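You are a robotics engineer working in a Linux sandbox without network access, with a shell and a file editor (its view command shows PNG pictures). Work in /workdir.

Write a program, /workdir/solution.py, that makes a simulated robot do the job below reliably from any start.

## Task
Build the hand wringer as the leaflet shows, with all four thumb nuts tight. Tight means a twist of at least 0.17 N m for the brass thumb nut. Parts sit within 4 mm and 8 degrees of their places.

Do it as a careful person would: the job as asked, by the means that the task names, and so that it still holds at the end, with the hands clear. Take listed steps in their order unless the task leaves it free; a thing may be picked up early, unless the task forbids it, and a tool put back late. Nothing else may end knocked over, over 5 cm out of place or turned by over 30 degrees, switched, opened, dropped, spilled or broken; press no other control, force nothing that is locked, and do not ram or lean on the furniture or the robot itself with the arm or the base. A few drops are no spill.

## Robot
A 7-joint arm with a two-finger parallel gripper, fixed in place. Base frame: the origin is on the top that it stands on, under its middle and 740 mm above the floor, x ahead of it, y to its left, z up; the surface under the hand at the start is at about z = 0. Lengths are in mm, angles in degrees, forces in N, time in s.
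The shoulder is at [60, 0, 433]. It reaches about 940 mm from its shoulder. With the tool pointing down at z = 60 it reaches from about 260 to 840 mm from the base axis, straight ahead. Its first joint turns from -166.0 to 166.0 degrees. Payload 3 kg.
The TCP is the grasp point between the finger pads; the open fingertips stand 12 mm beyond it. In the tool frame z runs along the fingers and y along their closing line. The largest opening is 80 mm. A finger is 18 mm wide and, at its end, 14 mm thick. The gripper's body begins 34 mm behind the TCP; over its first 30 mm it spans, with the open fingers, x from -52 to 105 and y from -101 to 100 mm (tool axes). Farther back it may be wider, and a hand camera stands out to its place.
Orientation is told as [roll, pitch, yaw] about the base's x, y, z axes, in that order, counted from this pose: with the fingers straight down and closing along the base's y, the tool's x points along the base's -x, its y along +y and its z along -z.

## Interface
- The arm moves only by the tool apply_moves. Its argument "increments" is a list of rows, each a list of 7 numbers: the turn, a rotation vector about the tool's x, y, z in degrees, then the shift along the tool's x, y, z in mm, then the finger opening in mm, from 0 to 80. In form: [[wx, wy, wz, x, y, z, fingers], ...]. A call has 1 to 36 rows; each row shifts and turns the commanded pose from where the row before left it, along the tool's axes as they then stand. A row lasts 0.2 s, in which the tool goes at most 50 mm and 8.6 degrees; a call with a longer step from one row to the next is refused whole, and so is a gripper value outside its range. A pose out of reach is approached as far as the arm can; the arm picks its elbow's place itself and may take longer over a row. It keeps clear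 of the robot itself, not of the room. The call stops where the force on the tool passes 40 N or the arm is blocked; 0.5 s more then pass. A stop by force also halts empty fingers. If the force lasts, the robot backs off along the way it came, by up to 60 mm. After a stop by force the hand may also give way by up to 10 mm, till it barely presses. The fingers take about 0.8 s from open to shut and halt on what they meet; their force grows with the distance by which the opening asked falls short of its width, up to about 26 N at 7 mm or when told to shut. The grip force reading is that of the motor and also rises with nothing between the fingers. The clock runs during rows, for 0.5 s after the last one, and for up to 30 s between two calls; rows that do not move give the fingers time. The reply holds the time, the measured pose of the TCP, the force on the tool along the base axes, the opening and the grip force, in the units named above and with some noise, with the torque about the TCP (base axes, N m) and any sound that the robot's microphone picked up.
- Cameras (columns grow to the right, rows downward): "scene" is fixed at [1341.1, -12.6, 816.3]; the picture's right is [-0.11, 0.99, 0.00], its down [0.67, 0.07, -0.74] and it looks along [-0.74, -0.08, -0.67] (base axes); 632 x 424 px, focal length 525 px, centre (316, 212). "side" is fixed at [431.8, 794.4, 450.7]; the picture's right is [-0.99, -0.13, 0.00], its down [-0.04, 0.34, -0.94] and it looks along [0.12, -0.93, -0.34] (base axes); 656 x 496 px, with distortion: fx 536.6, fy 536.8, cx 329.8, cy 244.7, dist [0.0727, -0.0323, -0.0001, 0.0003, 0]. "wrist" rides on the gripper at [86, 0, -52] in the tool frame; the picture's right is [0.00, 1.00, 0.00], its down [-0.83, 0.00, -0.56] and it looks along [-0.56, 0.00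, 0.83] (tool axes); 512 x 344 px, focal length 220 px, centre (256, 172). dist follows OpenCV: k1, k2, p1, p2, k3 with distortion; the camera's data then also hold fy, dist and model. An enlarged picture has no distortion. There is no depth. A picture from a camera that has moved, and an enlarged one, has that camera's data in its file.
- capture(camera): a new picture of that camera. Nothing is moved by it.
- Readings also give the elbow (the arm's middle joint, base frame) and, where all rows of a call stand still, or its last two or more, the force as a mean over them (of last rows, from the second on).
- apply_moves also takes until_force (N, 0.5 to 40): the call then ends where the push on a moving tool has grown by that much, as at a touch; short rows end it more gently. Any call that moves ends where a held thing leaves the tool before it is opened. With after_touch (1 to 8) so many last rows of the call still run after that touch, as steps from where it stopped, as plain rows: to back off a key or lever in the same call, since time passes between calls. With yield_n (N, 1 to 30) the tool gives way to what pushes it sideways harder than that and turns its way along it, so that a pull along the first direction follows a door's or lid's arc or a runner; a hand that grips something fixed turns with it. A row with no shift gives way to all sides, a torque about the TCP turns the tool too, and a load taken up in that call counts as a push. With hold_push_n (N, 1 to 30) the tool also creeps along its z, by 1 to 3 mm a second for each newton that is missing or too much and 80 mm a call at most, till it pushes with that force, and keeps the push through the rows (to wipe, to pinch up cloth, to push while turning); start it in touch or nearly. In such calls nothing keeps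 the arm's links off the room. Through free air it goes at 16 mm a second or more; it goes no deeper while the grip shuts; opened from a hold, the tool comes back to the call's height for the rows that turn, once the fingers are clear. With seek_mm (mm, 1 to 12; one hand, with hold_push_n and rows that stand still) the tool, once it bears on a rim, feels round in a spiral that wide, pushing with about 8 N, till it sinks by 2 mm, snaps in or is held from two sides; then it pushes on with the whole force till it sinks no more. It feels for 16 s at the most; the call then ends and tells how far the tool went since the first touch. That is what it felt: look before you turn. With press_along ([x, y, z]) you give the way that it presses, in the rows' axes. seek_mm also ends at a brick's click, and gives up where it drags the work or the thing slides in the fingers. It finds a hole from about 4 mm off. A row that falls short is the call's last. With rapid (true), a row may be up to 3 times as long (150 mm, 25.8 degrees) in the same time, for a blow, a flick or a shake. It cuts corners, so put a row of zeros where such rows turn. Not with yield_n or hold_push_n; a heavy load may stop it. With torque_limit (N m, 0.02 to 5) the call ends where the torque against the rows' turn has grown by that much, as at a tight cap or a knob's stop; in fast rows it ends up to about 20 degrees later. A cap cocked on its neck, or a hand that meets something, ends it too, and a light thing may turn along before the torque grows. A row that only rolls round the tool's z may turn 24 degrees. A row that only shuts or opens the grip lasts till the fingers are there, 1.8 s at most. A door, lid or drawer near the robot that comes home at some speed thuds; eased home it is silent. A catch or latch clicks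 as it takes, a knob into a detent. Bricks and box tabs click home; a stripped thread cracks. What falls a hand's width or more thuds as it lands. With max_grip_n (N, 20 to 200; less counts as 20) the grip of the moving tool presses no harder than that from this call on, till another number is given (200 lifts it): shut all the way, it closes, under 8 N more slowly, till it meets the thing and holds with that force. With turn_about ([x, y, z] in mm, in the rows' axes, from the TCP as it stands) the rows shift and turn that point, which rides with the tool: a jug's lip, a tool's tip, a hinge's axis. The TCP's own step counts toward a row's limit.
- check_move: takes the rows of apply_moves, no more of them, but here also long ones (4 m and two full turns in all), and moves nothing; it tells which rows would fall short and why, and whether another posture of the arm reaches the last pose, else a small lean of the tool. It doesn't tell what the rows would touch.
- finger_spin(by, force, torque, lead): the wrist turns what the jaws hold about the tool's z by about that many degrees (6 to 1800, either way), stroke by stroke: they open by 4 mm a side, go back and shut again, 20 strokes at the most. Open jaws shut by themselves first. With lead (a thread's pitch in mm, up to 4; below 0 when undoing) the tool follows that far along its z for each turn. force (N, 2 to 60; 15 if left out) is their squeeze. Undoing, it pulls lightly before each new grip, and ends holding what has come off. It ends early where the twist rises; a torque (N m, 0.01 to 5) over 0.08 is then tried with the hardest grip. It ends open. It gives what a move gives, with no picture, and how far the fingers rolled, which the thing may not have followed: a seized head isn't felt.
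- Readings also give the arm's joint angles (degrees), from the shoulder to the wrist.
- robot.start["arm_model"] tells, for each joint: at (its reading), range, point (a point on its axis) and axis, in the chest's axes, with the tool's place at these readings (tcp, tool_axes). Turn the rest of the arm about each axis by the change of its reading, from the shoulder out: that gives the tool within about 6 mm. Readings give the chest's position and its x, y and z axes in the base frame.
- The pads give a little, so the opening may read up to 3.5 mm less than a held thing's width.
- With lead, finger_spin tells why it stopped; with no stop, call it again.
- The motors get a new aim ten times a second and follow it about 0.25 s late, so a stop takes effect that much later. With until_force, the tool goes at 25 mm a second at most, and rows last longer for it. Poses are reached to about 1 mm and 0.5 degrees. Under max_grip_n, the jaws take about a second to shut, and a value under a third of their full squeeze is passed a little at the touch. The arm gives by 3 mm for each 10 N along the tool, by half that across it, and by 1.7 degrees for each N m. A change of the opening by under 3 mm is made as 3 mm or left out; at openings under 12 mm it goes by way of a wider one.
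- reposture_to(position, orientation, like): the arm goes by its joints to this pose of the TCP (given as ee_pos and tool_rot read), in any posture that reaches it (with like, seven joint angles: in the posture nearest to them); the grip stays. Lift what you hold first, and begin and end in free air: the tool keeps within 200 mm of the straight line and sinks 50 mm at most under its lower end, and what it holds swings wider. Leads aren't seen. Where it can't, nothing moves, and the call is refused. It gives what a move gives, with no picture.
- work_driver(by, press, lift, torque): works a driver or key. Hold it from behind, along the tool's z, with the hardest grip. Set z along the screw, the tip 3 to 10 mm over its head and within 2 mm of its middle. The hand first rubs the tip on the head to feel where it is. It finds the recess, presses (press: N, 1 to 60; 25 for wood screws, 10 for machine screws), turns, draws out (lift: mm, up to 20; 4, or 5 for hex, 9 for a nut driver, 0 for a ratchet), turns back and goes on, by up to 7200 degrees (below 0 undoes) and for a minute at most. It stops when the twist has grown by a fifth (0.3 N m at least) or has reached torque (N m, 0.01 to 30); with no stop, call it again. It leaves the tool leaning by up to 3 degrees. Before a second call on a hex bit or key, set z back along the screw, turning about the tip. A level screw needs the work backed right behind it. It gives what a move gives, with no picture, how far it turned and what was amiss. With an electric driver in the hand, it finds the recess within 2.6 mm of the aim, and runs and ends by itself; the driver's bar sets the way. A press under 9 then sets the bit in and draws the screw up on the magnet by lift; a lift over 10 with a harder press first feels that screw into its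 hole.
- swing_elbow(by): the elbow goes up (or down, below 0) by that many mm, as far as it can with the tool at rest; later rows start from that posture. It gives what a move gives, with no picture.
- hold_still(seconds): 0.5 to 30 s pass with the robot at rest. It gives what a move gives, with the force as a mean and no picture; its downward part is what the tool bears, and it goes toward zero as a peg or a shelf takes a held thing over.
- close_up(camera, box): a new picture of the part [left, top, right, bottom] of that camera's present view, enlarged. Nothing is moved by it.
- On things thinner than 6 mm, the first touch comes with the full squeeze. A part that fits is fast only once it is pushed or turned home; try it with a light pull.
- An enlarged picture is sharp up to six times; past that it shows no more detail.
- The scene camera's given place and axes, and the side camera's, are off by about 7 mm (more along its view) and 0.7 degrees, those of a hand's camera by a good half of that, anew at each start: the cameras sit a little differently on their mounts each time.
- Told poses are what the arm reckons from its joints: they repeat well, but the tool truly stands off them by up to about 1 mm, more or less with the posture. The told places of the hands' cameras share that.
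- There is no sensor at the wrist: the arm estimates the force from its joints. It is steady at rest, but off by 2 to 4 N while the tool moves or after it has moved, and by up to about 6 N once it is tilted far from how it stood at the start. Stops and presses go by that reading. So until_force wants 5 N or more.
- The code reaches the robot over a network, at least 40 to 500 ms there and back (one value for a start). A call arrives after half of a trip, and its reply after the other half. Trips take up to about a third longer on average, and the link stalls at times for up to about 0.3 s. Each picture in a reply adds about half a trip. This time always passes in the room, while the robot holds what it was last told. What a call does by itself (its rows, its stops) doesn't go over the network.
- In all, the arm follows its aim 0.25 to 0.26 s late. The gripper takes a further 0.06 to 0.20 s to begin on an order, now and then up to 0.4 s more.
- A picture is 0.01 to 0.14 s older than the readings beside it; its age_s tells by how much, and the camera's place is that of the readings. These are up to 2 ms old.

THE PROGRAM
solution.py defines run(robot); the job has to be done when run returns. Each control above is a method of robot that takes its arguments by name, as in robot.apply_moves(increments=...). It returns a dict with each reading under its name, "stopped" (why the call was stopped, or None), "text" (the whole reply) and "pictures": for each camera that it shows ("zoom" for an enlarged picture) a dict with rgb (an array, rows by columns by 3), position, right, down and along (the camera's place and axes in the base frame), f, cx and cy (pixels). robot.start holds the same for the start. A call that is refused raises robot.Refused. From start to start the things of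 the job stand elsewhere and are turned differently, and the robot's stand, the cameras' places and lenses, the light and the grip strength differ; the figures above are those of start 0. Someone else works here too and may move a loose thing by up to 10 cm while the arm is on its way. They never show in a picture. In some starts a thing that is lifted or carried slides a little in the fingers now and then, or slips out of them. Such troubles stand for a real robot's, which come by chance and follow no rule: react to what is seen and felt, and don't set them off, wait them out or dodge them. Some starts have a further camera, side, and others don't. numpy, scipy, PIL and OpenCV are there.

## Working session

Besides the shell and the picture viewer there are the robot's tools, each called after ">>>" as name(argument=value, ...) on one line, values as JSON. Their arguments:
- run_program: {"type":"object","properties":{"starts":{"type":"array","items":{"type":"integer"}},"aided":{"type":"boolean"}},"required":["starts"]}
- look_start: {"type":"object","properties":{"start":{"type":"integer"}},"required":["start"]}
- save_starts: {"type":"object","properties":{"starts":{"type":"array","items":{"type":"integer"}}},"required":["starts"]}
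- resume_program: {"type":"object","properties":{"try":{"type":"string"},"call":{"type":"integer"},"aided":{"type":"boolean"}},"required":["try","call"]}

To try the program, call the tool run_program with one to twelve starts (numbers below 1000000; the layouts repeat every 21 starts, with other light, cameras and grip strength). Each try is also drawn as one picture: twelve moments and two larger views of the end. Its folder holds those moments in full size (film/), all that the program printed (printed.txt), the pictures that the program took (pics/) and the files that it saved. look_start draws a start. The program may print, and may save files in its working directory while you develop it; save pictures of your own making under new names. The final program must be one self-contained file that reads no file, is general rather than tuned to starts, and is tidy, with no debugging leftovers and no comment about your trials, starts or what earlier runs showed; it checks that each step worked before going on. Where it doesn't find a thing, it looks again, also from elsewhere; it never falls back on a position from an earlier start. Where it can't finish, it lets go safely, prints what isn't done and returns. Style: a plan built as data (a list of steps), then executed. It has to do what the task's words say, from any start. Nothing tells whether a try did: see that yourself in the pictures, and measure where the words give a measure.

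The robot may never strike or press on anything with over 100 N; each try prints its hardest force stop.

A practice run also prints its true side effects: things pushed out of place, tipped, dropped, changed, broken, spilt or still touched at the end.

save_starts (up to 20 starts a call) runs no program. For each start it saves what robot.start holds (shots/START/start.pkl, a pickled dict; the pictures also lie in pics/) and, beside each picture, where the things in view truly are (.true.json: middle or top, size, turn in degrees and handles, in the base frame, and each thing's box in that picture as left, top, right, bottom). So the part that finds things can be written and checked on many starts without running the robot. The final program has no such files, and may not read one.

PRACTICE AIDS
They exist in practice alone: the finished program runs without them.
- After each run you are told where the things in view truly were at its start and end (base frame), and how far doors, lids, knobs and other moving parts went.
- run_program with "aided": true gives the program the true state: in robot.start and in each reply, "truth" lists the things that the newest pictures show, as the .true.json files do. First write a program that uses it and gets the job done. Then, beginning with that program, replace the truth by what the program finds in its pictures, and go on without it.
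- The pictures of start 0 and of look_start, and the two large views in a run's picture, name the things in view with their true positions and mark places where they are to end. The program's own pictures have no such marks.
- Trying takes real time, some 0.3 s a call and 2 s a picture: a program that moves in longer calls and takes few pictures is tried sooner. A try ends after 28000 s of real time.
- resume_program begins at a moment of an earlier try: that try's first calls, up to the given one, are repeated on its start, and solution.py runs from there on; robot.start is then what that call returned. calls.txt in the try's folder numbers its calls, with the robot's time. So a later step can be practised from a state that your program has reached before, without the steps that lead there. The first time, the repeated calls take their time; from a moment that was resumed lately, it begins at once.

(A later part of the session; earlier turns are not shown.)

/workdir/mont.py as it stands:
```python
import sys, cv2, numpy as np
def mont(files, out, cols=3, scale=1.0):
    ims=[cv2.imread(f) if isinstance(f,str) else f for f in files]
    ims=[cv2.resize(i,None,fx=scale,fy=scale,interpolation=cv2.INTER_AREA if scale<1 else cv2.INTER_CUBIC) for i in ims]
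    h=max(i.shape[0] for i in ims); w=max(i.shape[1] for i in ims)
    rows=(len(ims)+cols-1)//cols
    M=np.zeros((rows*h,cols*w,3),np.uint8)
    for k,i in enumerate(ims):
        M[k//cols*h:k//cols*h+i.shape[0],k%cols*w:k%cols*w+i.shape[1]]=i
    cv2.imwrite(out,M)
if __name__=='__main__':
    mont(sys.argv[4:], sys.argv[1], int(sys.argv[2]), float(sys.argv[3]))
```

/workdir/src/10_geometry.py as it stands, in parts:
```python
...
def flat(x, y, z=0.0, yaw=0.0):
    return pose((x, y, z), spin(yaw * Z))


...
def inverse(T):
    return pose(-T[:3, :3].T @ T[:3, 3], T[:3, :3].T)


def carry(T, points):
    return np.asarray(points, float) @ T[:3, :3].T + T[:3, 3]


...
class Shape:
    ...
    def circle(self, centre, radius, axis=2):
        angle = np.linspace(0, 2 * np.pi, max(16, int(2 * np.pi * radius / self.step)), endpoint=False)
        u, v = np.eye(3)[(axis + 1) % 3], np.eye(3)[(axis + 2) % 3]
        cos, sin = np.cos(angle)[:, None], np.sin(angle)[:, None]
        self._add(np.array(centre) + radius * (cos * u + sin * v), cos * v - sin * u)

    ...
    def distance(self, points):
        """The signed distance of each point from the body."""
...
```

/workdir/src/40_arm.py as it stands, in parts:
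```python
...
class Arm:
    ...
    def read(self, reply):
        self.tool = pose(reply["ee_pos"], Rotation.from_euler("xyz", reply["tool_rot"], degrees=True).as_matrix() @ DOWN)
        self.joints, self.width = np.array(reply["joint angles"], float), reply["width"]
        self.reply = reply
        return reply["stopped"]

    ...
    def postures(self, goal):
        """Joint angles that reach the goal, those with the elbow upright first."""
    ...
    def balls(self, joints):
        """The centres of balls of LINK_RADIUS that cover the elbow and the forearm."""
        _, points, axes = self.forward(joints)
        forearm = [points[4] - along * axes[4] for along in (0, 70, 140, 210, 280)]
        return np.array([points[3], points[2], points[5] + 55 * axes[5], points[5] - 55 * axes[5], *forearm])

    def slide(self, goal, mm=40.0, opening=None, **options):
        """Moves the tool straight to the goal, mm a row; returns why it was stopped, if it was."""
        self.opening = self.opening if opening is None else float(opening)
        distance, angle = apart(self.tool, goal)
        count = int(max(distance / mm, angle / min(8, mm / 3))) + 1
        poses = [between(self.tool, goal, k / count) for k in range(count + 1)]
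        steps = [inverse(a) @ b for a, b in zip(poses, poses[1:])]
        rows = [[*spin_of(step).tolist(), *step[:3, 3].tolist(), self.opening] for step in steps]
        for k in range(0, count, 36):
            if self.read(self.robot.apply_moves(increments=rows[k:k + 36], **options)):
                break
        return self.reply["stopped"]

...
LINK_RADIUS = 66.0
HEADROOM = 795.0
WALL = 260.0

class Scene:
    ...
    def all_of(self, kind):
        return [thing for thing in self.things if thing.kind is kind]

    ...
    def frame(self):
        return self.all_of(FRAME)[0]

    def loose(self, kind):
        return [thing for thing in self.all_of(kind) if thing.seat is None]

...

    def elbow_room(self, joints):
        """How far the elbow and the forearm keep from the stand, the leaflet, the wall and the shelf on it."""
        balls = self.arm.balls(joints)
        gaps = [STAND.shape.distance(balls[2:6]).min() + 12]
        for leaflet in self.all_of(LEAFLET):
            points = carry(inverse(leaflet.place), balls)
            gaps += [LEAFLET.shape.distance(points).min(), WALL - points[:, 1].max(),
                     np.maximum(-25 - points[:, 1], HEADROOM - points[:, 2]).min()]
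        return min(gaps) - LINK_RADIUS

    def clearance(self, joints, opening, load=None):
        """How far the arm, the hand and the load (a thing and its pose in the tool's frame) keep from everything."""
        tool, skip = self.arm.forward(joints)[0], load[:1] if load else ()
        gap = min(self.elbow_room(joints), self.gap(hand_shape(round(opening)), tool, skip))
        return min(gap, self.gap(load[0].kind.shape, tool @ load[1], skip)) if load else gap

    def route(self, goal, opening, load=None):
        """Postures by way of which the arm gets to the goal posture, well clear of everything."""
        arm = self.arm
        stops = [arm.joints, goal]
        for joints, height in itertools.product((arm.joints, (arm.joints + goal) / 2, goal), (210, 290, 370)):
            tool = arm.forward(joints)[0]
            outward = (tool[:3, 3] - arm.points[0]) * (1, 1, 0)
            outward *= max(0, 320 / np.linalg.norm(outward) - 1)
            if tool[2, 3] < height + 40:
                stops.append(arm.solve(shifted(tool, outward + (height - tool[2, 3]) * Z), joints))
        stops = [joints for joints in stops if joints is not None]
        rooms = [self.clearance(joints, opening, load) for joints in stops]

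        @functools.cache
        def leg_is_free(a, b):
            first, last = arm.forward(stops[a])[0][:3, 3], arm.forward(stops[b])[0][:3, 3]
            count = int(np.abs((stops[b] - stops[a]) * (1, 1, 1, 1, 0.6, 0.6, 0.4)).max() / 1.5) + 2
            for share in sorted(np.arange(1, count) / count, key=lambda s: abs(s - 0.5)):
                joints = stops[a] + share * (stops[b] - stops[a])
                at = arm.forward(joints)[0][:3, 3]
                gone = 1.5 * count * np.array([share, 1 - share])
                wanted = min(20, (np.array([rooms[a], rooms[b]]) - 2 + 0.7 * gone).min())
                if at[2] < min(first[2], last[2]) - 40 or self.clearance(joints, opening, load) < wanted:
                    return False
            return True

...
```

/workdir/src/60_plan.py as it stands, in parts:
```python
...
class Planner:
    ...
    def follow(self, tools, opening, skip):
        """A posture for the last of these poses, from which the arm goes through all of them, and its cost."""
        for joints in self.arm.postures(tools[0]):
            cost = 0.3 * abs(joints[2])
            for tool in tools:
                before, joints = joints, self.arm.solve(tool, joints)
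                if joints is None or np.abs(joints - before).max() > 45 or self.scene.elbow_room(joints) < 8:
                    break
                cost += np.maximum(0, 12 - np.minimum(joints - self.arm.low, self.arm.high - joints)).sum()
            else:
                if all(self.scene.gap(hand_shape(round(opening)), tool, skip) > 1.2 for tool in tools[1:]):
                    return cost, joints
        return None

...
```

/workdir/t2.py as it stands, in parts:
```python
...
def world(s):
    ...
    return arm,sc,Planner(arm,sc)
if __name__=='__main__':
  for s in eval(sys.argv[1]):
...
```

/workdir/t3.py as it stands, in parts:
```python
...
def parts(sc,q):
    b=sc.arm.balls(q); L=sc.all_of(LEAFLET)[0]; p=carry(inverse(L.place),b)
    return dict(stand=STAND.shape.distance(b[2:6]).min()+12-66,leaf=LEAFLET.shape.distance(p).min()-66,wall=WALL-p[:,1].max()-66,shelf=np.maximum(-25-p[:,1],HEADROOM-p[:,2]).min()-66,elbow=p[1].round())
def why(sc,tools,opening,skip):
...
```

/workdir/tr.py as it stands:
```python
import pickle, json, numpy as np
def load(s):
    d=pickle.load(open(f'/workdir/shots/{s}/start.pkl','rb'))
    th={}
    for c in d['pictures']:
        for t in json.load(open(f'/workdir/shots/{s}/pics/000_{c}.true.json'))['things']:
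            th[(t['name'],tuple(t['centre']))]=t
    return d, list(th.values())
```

```bash
cd /workdir && python3 - <<'EOF'
s=open('/workdir/src/40_arm.py').read()
old=s[s.index('    def elbow_room(self'):s.index('    def clearance(self')]
s=s.replace(old,'''    def elbow_room(self, joints):
        """How far the elbow and the forearm keep from the stand, the leaflet and the wall behind it."""
        balls = self.arm.balls(joints)
        gaps = [STAND.shape.distance(balls[1:5]).min() + 12]
        for leaflet in self.all_of(LEAFLET):
            points = carry(inverse(leaflet.place), balls)
            gaps += [LEAFLET.shape.distance(points).min(), WALL - points[:, 1].max()]
        return min(gaps) - LINK_RADIUS

''')
s=s.replace("np.array([points[3], points[2], points[5]","np.array([points[3], points[5]")
s=s.replace('''    def slide(self''','''    def height(self, joints):
        """How high the elbow or the forearm stands."""
        return self.balls(joints)[:, 2].max()

    def slide(self''')
s=s.replace("HEADROOM = 795.0\n","HEADROOM = 746.0  # the elbow stays this low, for the shelf over the bench\n")
s=s.replace('''            outward *= max(0, 320 / np.linalg.norm(outward) - 1)''','''            outward *= max(0, (220 + 0.7 * height) / np.linalg.norm(outward) - 1)''')
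s=s.replace('''        stops = [joints for joints in stops if joints is not None]
''','''        headroom = max(HEADROOM + 4, arm.height(arm.joints) + 2)
        stops[2:] = [joints for joints in stops[2:] if joints is not None and arm.height(joints) < HEADROOM]
''')
s=s.replace('''                if at[2] < min(first[2], last[2]) - 40 or self.clearance(joints, opening, load) < wanted:''','''                if (at[2] < min(first[2], last[2]) - 40 or arm.height(joints) > headroom
                        or self.clearance(joints, opening, load) < wanted):''')
open('/workdir/src/40_arm.py','w').write(s)
s=open('/workdir/src/60_plan.py').read()
s=s.replace('''                if joints is None or np.abs(joints - before).max() > 45 or self.scene.elbow_room(joints) < 8:''','''                if (joints is None or np.abs(joints - before).max() > 45 or self.arm.height(joints) > HEADROOM
                        or self.scene.elbow_room(joints) < 8):''')
open('/workdir/src/60_plan.py','w').write(s)
s=open('t3.py').read()
s=s.replace("b[2:6]","b[1:5]").replace("shelf=np.maximum(-25-p[:,1],HEADROOM-p[:,2]).min()-66,elbow=p[1].round()","top=b[:,2].max()")
open('t3.py','w').write(s)
EOF
python3 t2.py 'range(0,10)' > /tmp/a.txt & python3 t2.py 'range(10,20)' > /tmp/b.txt; wait; cat /tmp/a.txt /tmp/b.txt
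```

```text
0 dr36/1/2 lo0/1/2 lo0/2/2 cr[drag 85]2/2/2 to16/2/2 up21/2/2 up36/2/3 ru0/2/2 ru0/2/2 yo15/None/None yo13/None/None th12/None/None THUMB NUT![30][283. -34.] - - fe5/2/1 fe30/1/2 16s
1 dr0/1/2 lo0/1/2 lo0/2/2 cr[drag 50]32/2/2 to0/2/2 up5/2/2 up0/2/2 ru0/2/2 ru3/2/2 yo7/None/None YOKE![None][335. 193.] th7/2/2 THUMB NUT![30][228. 173.] - - fe0/2/1 FEED BOARD![None][602. 336.] 13s
2 DRIP TRAY![30][ 76. 277.] lo0/1/2 lo0/2/None cr[drag 0]0/2/2 to0/2/2 up0/2/2 UPPER BLOCK![0][229. 295.] ru0/2/2 ru0/2/None yo20/None/None YOKE![None][222. 156.] THUMB NUT![15, 30][290.  75.] THUMB NUT![30][191. 213.] - - fe0/2/1 FEED BOARD![None][550. 299.] 16s
3 DRIP TRAY![30][ 98. 281.] lo0/1/2 lo0/2/None cr[drag 0]2/2/2 to0/2/2 up3/2/2 up28/2/None ru0/2/2 ru17/2/None YOKE![None, None][221. 210.] YOKE![None][216. 152.] THUMB NUT![None, 30][298. 173.] THUMB NUT![30][271.  58.] - - fe0/2/2 FEED BOARD![None][568. 309.] 21s
4 DRIP TRAY![30][214.  83.] lo0/1/2 LOWER BLOCK![15][291.  55.] CRANK ROLLER[drag None]![None][ 729. -442.] to16/2/2 up0/1/2 up1/2/2 ru12/2/2 ru27/2/None yo14/None/None yo38/None/None th30/None/None th49/None/None - - fe0/2/1 FEED BOARD![None][ 603. -183.] 15s
5 DRIP TRAY![30][244.  76.] lo0/None/2 lo11/2/2 CRANK ROLLER[drag None]![None][ 826. -393.] to16/2/2 up0/1/2 up10/2/2 ru0/2/2 ru0/2/2 yo15/2/2 yo2/None/None th8/None/None THUMB NUT![30][267. -85.] - - fe5/2/1 FEED BOARD![None][ 700. -210.] 13s
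6 DRIP TRAY![30][ 180. -123.] lo4/2/None lo15/2/None cr[drag 75]3/2/2 to0/1/2 up0/1/2 UPPER BLOCK![30][275.  94.] ru35/None/None RUBBER BUFFER![None][181.  22.] yo78/None/None YOKE![None][295. -94.] th0/2/2 th46/2/None - - fe0/2/2 fe30/1/2 20s
7 dr32/1/2 lo0/1/2 lo0/2/2 CRANK ROLLER[drag None]![None][ 781. -488.] to31/2/2 up0/2/2 up13/2/None ru0/2/2 ru0/2/2 yo0/2/2 yo7/2/None th1/None/None THUMB NUT![-15][299. -12.] - - fe0/2/2 fe66/1/2 12s
8 dr23/1/2 lo0/1/2 lo0/2/2 CRANK ROLLER[drag None]![None][ 780. -471.] to26/2/2 up0/2/2 UPPER BLOCK![-15][ 427. -132.] ru0/2/2 ru0/2/2 yo5/None/2 yo4/None/2 th0/None/None th16/None/None - - fe0/2/1 FEED BOARD![None][ 707. -229.] 14s
9 dr19/1/2 lo0/2/2 lo20/2/2 cr[drag 100]5/2/2 to26/2/2 up0/1/2 UPPER BLOCK![-15][462. -50.] ru0/2/2 ru1/2/2 yo1/None/2 yo9/None/None th12/2/2 th45/None/None - - fe35/2/1 FEED BOARD![None][ 671. -177.] 14s
10 DRIP TRAY![30][102. 287.] lo0/None/2 lo0/2/2 CRANK ROLLER[drag None]![25][802. 219.] to4/2/2 up4/1/2 up7/2/None ru0/None/2 ru0/2/None yo3/None/None yo63/2/None th48/None/None THUMB NUT![-15][195. 166.] - - fe0/1/2 FEED BOARD![None][553. 305.] 11s
11 dr9/1/2 lo0/2/2 lo0/None/None cr[drag 70]1/2/2 to0/2/2 up0/1/2 up0/2/None ru5/None/3 ru35/2/None yo23/None/None yo50/None/None th29/None/None THUMB NUT![-15][ 208. -110.] - - fe0/2/1 FEED BOARD![None][ 597. -181.] 14s
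12 DRIP TRAY![30][256. 130.] lo0/1/None LOWER BLOCK![0][469.  82.] CRANK ROLLER[drag None]![None][ 795. -395.] to22/2/2 up11/None/None UPPER BLOCK![-15][344.  44.] ru0/2/2 RUBBER BUFFER![-15][335.  96.] yo27/None/None YOKE![None][256. -22.] THUMB NUT![None, None][ 219. -141.] THUMB NUT![None][294. -95.] - - fe0/1/1 FEED BOARD![None][ 600. -177.] 26s
13 dr25/1/2 lo0/2/2 lo0/2/2 CRANK ROLLER[drag None]![None][ 810. -424.] TOP ROLLER![None][ 748. -389.] up0/2/2 up32/None/None ru0/2/2 ru0/2/2 yo0/2/2 yo43/2/None th27/2/2 th28/None/None - - fe0/2/1 FEED BOARD![None][ 659. -160.] 12s
14 dr1/1/2 lo0/1/2 lo0/2/2 CRANK ROLLER[drag None]![None][854. 207.] to0/2/2 up0/2/2 up0/2/2 ru0/2/2 ru0/2/2 yo3/None/2 yo5/None/None th15/None/None THUMB NUT![30][212. 167.] - - fe0/2/1 FEED BOARD![None][615. 344.] 10s
15 DRIP TRAY![30][222.  -5.] lo0/1/2 LOWER BLOCK![None][581. -93.] CRANK ROLLER[drag None]![None][ 822. -395.] TOP ROLLER![None][ 775. -340.] up0/2/2 up3/2/2 ru0/2/2 ru13/2/2 yo0/2/None yo14/None/2 th7/None/None th25/None/None - - fe11/1/1 FEED BOARD![None][ 671. -177.] 13s
16 dr19/None/2 lo0/1/2 lo0/2/2 CRANK ROLLER[drag None]![None][ 725. -552.] TOP ROLLER![None][ 688. -491.] up20/2/2 up5/2/None ru0/2/2 ru24/2/3 yo2/None/None yo31/2/2 th4/None/None th6/None/None - - fe0/2/1 FEED BOARD![None][ 631. -293.] 15s
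17 DRIP TRAY![30][213. 130.] lo0/1/2 lo18/2/2 cr[drag 30]1/2/2 to0/1/2 up16/2/2 UPPER BLOCK![15][411. -91.] ru0/2/2 ru5/2/None yo18/2/2 yo44/None/None th0/2/2 THUMB NUT![None][182. -62.] - - fe0/2/1 FEED BOARD![None][ 607. -178.] 12s
18 DRIP TRAY![30][213. 110.] lo0/1/2 lo0/2/2 cr[drag 65]3/2/2 to14/2/2 up2/None/2 up53/None/None ru3/2/2 ru7/2/2 yo4/None/None yo82/2/2 th19/None/None THUMB NUT![None][208. -27.] - - fe0/2/1 FEED BOARD![None][ 591. -150.] 13s
19 DRIP TRAY![30][115. 286.] lo0/1/2 lo0/2/2 CRANK ROLLER[drag None]![None][848. 284.] to25/2/2 up0/1/2 up0/2/2 ru0/2/2 ru0/2/2 yo1/2/2 yo19/2/2 th14/2/None THUMB NUT![30][210. 177.] - - fe0/2/1 FEED BOARD![None][602. 355.] 10s
```

```bash
cd /workdir && cat > t4.py <<'EOF'
from t2 import *
COL={'green':(0,120,0),'white':(160,160,160),'brass':(0,170,220),'black':(0,0,0),'cream':(120,200,200),'blue':(220,100,0),'red':(0,0,255),'wood':(60,140,200),'':(200,0,200)}
def top(sc,extra=(),k=.42,W=430,H=290,label=''):
    im=np.full((H,W,3),255,np.uint8); I=inverse(sc.frame.place)
    def px(P): p=carry(I,P); return np.stack([(p[:,0]+420)*k,(330-p[:,1])*k],1)
    for t,col in [(t,COL[t.kind.colour]) for t in sc.things]+list(extra):
        sh=t.kind.shape
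        for lo,hi in sh.boxes+[(s-r*(1-np.eye(3)[a]),s+l*np.eye(3)[a]+r*(1-np.eye(3)[a])) for s,a,l,r in sh.rods if a!=2]:
            c=np.array(list(itertools.product(*zip(lo,hi)))); cv2.polylines(im,[cv2.convexHull((16*px(carry(t.place,c))).astype(np.int32))],True,col,1,cv2.LINE_AA,4)
        for s,a,l,r in sh.rods:
            if a==2: cv2.circle(im,tuple((16*px(carry(t.place,s[None]))[0]).astype(int)),int(16*r*k),col,1,cv2.LINE_AA,4)
    for r in (240,778): cv2.circle(im,tuple(px(np.array([[60.,0,0]]))[0].astype(int)),int(r*k),(200,200,200),1,cv2.LINE_AA)
    cv2.putText(im,label,(3,18),0,.6,(0,0,0),2); return im
if __name__=='__main__':
    mont([top(world(s)[1],label=str(s)) for s in range(20)],'v/a.png',4)
EOF
python3 t4.py
```

```text
(no output)
```

View /workdir/v/a.png

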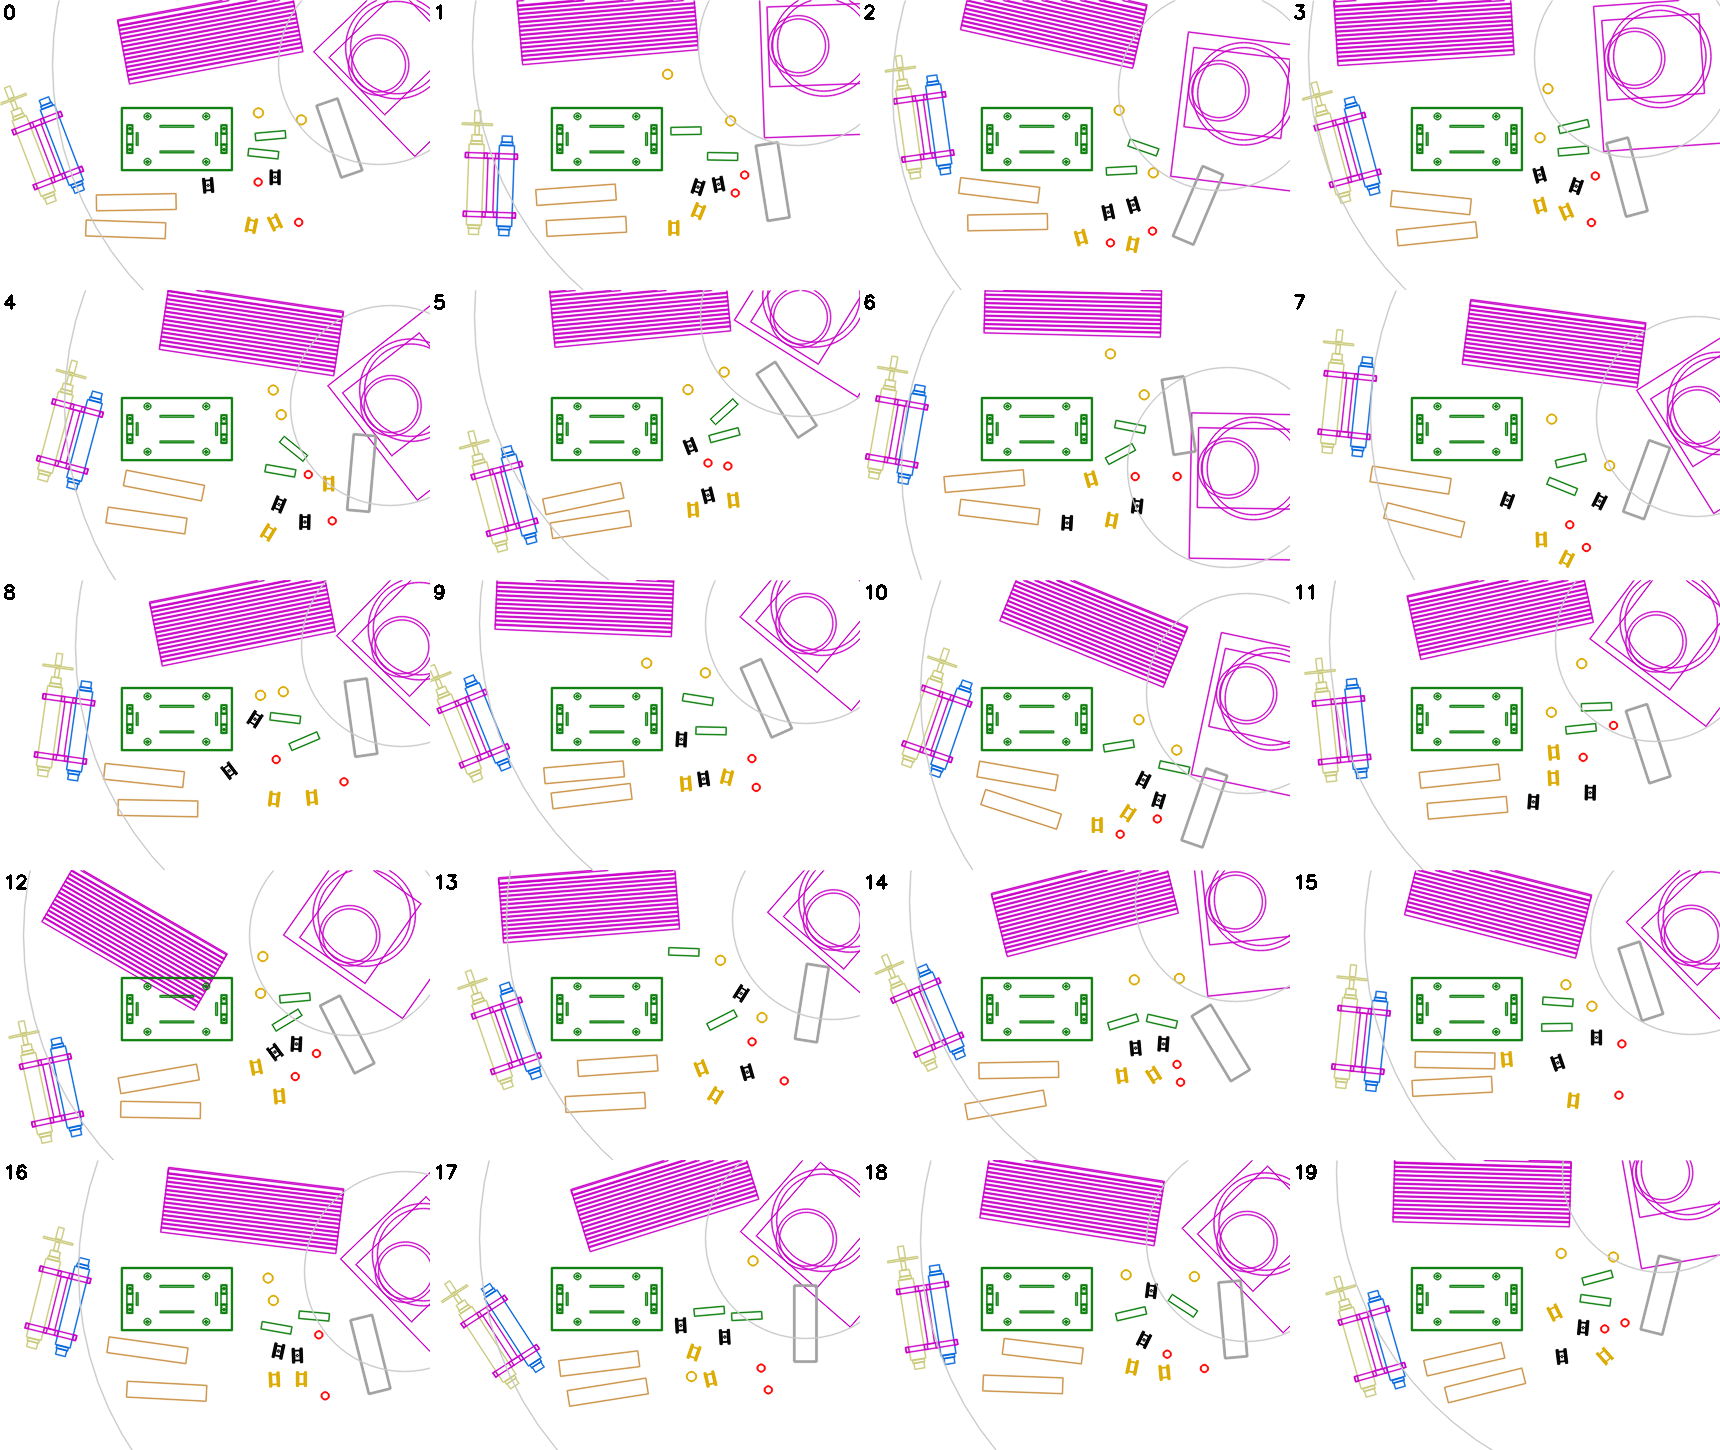

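```bash
cd /workdir && cat > t5.py <<'EOF'
from t2 import *
for s in range(20):
    arm,sc,pl=world(s)
    rack,=sc.all_of(RACK); cr,=sc.loose(CRANK_ROLLER); tp,=sc.loose(TOP_ROLLER); riders=[rack,cr,tp]
    r=lambda T,x: np.linalg.norm((carry(T,[x,0,0])-(60,0,0))[:2])
    sg=np.sign(rack.place[:3,1]@((60,0,0)-rack.place[:3,3])); out=[]
    for skip in (riders+sc.all_of(LEAFLET),riders+sc.all_of(LEAFLET)+sc.loose(BOARD)):
        best={}
        for turn in (0,-7,7,-14,14,-21,21):
            for d in range(0,150,5):
                D=rack.place@flat(0,sg*d,0,turn)@inverse(rack.place)
                if min(sc.gap(t.kind.shape,D@t.place,skip,table=False) for t in riders)<4: break
                best[turn]=(round(r(D@cr.place,18)),d,turn)
        out.append((best.get(0),min(best.values())))
    print(s,[round(r(cr.place,x)) for x in (18,-20,-60)],'top',round(r(tp.place,0)),out)
arm.low[3]=32
for lean in (0,8,14,18,25,35):
    row=[]
    for pitch in (0,25):
        g=grips(36,(0,),-10 if lean<15 else -4,(pitch,),(0,),(lean,-lean))
        for R in range(900,700,-2):
            if any(list(arm.postures(flat(60+R,0,40,90)@k.tool)) for k in g): break
        row.append(R)
    print(lean,row)
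EOF
python3 t5.py
```

```text
0 [851, 847, 845] top 778 [((762, 90, 0), (731, 115, -21)), ((762, 90, 0), (731, 115, -21))]
1 [830, 847, 865] top 773 [((767, 70, 0), (757, 85, 7)), ((763, 75, 0), (750, 100, 21))]
2 [744, 744, 745] top 672 [((684, 60, 0), (651, 85, -21)), ((684, 60, 0), (651, 85, -21))]
3 [753, 755, 759] top 682 [((683, 70, 0), (663, 85, -14)), ((683, 70, 0), (663, 85, -14))]
4 [796, 808, 824] top 734 [((758, 40, 0), (748, 60, 21)), ((758, 40, 0), (743, 65, 21))]
5 [857, 867, 880] top 793 [((837, 20, 0), (797, 50, -21)), ((794, 65, 0), (773, 95, 21))]
6 [828, 831, 835] top 758 [((743, 85, 0), (702, 130, 14)), ((703, 125, 0), (688, 145, 21))]
7 [869, 872, 876] top 798 [((779, 90, 0), (758, 105, -14)), ((779, 90, 0), (758, 105, -14))]
8 [854, 868, 884] top 793 [((817, 40, 0), (804, 40, -21)), ((798, 60, 0), (784, 85, 21))]
9 [868, 865, 864] top 795 [((768, 100, 0), (736, 125, -21)), ((768, 100, 0), (736, 125, -21))]
10 [767, 782, 800] top 709 [((749, 20, 0), (742, 35, 14)), ((749, 20, 0), (735, 45, 21))]
11 [811, 817, 826] top 742 [((722, 90, 0), (714, 95, -7)), ((722, 90, 0), (714, 95, -7))]
12 [830, 840, 852] top 765 [((748, 85, 0), (712, 110, -21)), ((705, 130, 0), (679, 145, -21))]
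13 [862, 862, 865] top 790 [((797, 65, 0), (797, 65, 0)), ((797, 65, 0), (797, 65, 0))]
14 [821, 820, 820] top 748 [((781, 40, 0), (748, 65, -21)), ((781, 40, 0), (748, 65, -21))]
15 [851, 866, 883] top 792 [((810, 45, 0), (804, 55, 7)), ((810, 45, 0), (796, 70, 21))]
16 [859, 871, 885] top 797 [((792, 70, 0), (792, 70, 0)), ((792, 70, 0), (777, 95, 21))]
17 [804, 794, 786] top 730 [((751, 55, 0), (715, 90, -14)), ((751, 55, 0), (715, 90, -14))]
18 [818, 820, 825] top 746 [((743, 75, 0), (743, 75, 0)), ((743, 75, 0), (743, 75, 0))]
19 [834, 843, 854] top 768 [((795, 40, 0), (773, 70, 21)), ((785, 50, 0), (768, 75, 21))]
0 [782, 774]
8 [806, 796]
14 [822, 812]
18 [834, 824]
25 [848, 838]
35 [862, 854]
```

```bash
cd /workdir && ls && wc -l src/*.py dev.py
```

```text
ba1.py
dev.py
e1.py
e2.py
e3.py
e4.py
f1.py
f2.py
f3.py
f4.py
f5.py
f6.py
f7.py
f8.py
geo.py
grid.py
kin.py
leaf.pkl
lib0.py
mont.py
pics
runs
shots
showlog.py
solution.py
src
start0
t1.py
t2.py
t3.py
t4.py
t5.py
t_v.py
tr.py
v
  206 src/10_geometry.py
  204 src/20_parts.py
  155 src/30_vision.py
  207 src/40_arm.py
    0 src/50_eyes.py
  152 src/60_plan.py
    0 src/70_job.py
   30 dev.py
  954 total
```

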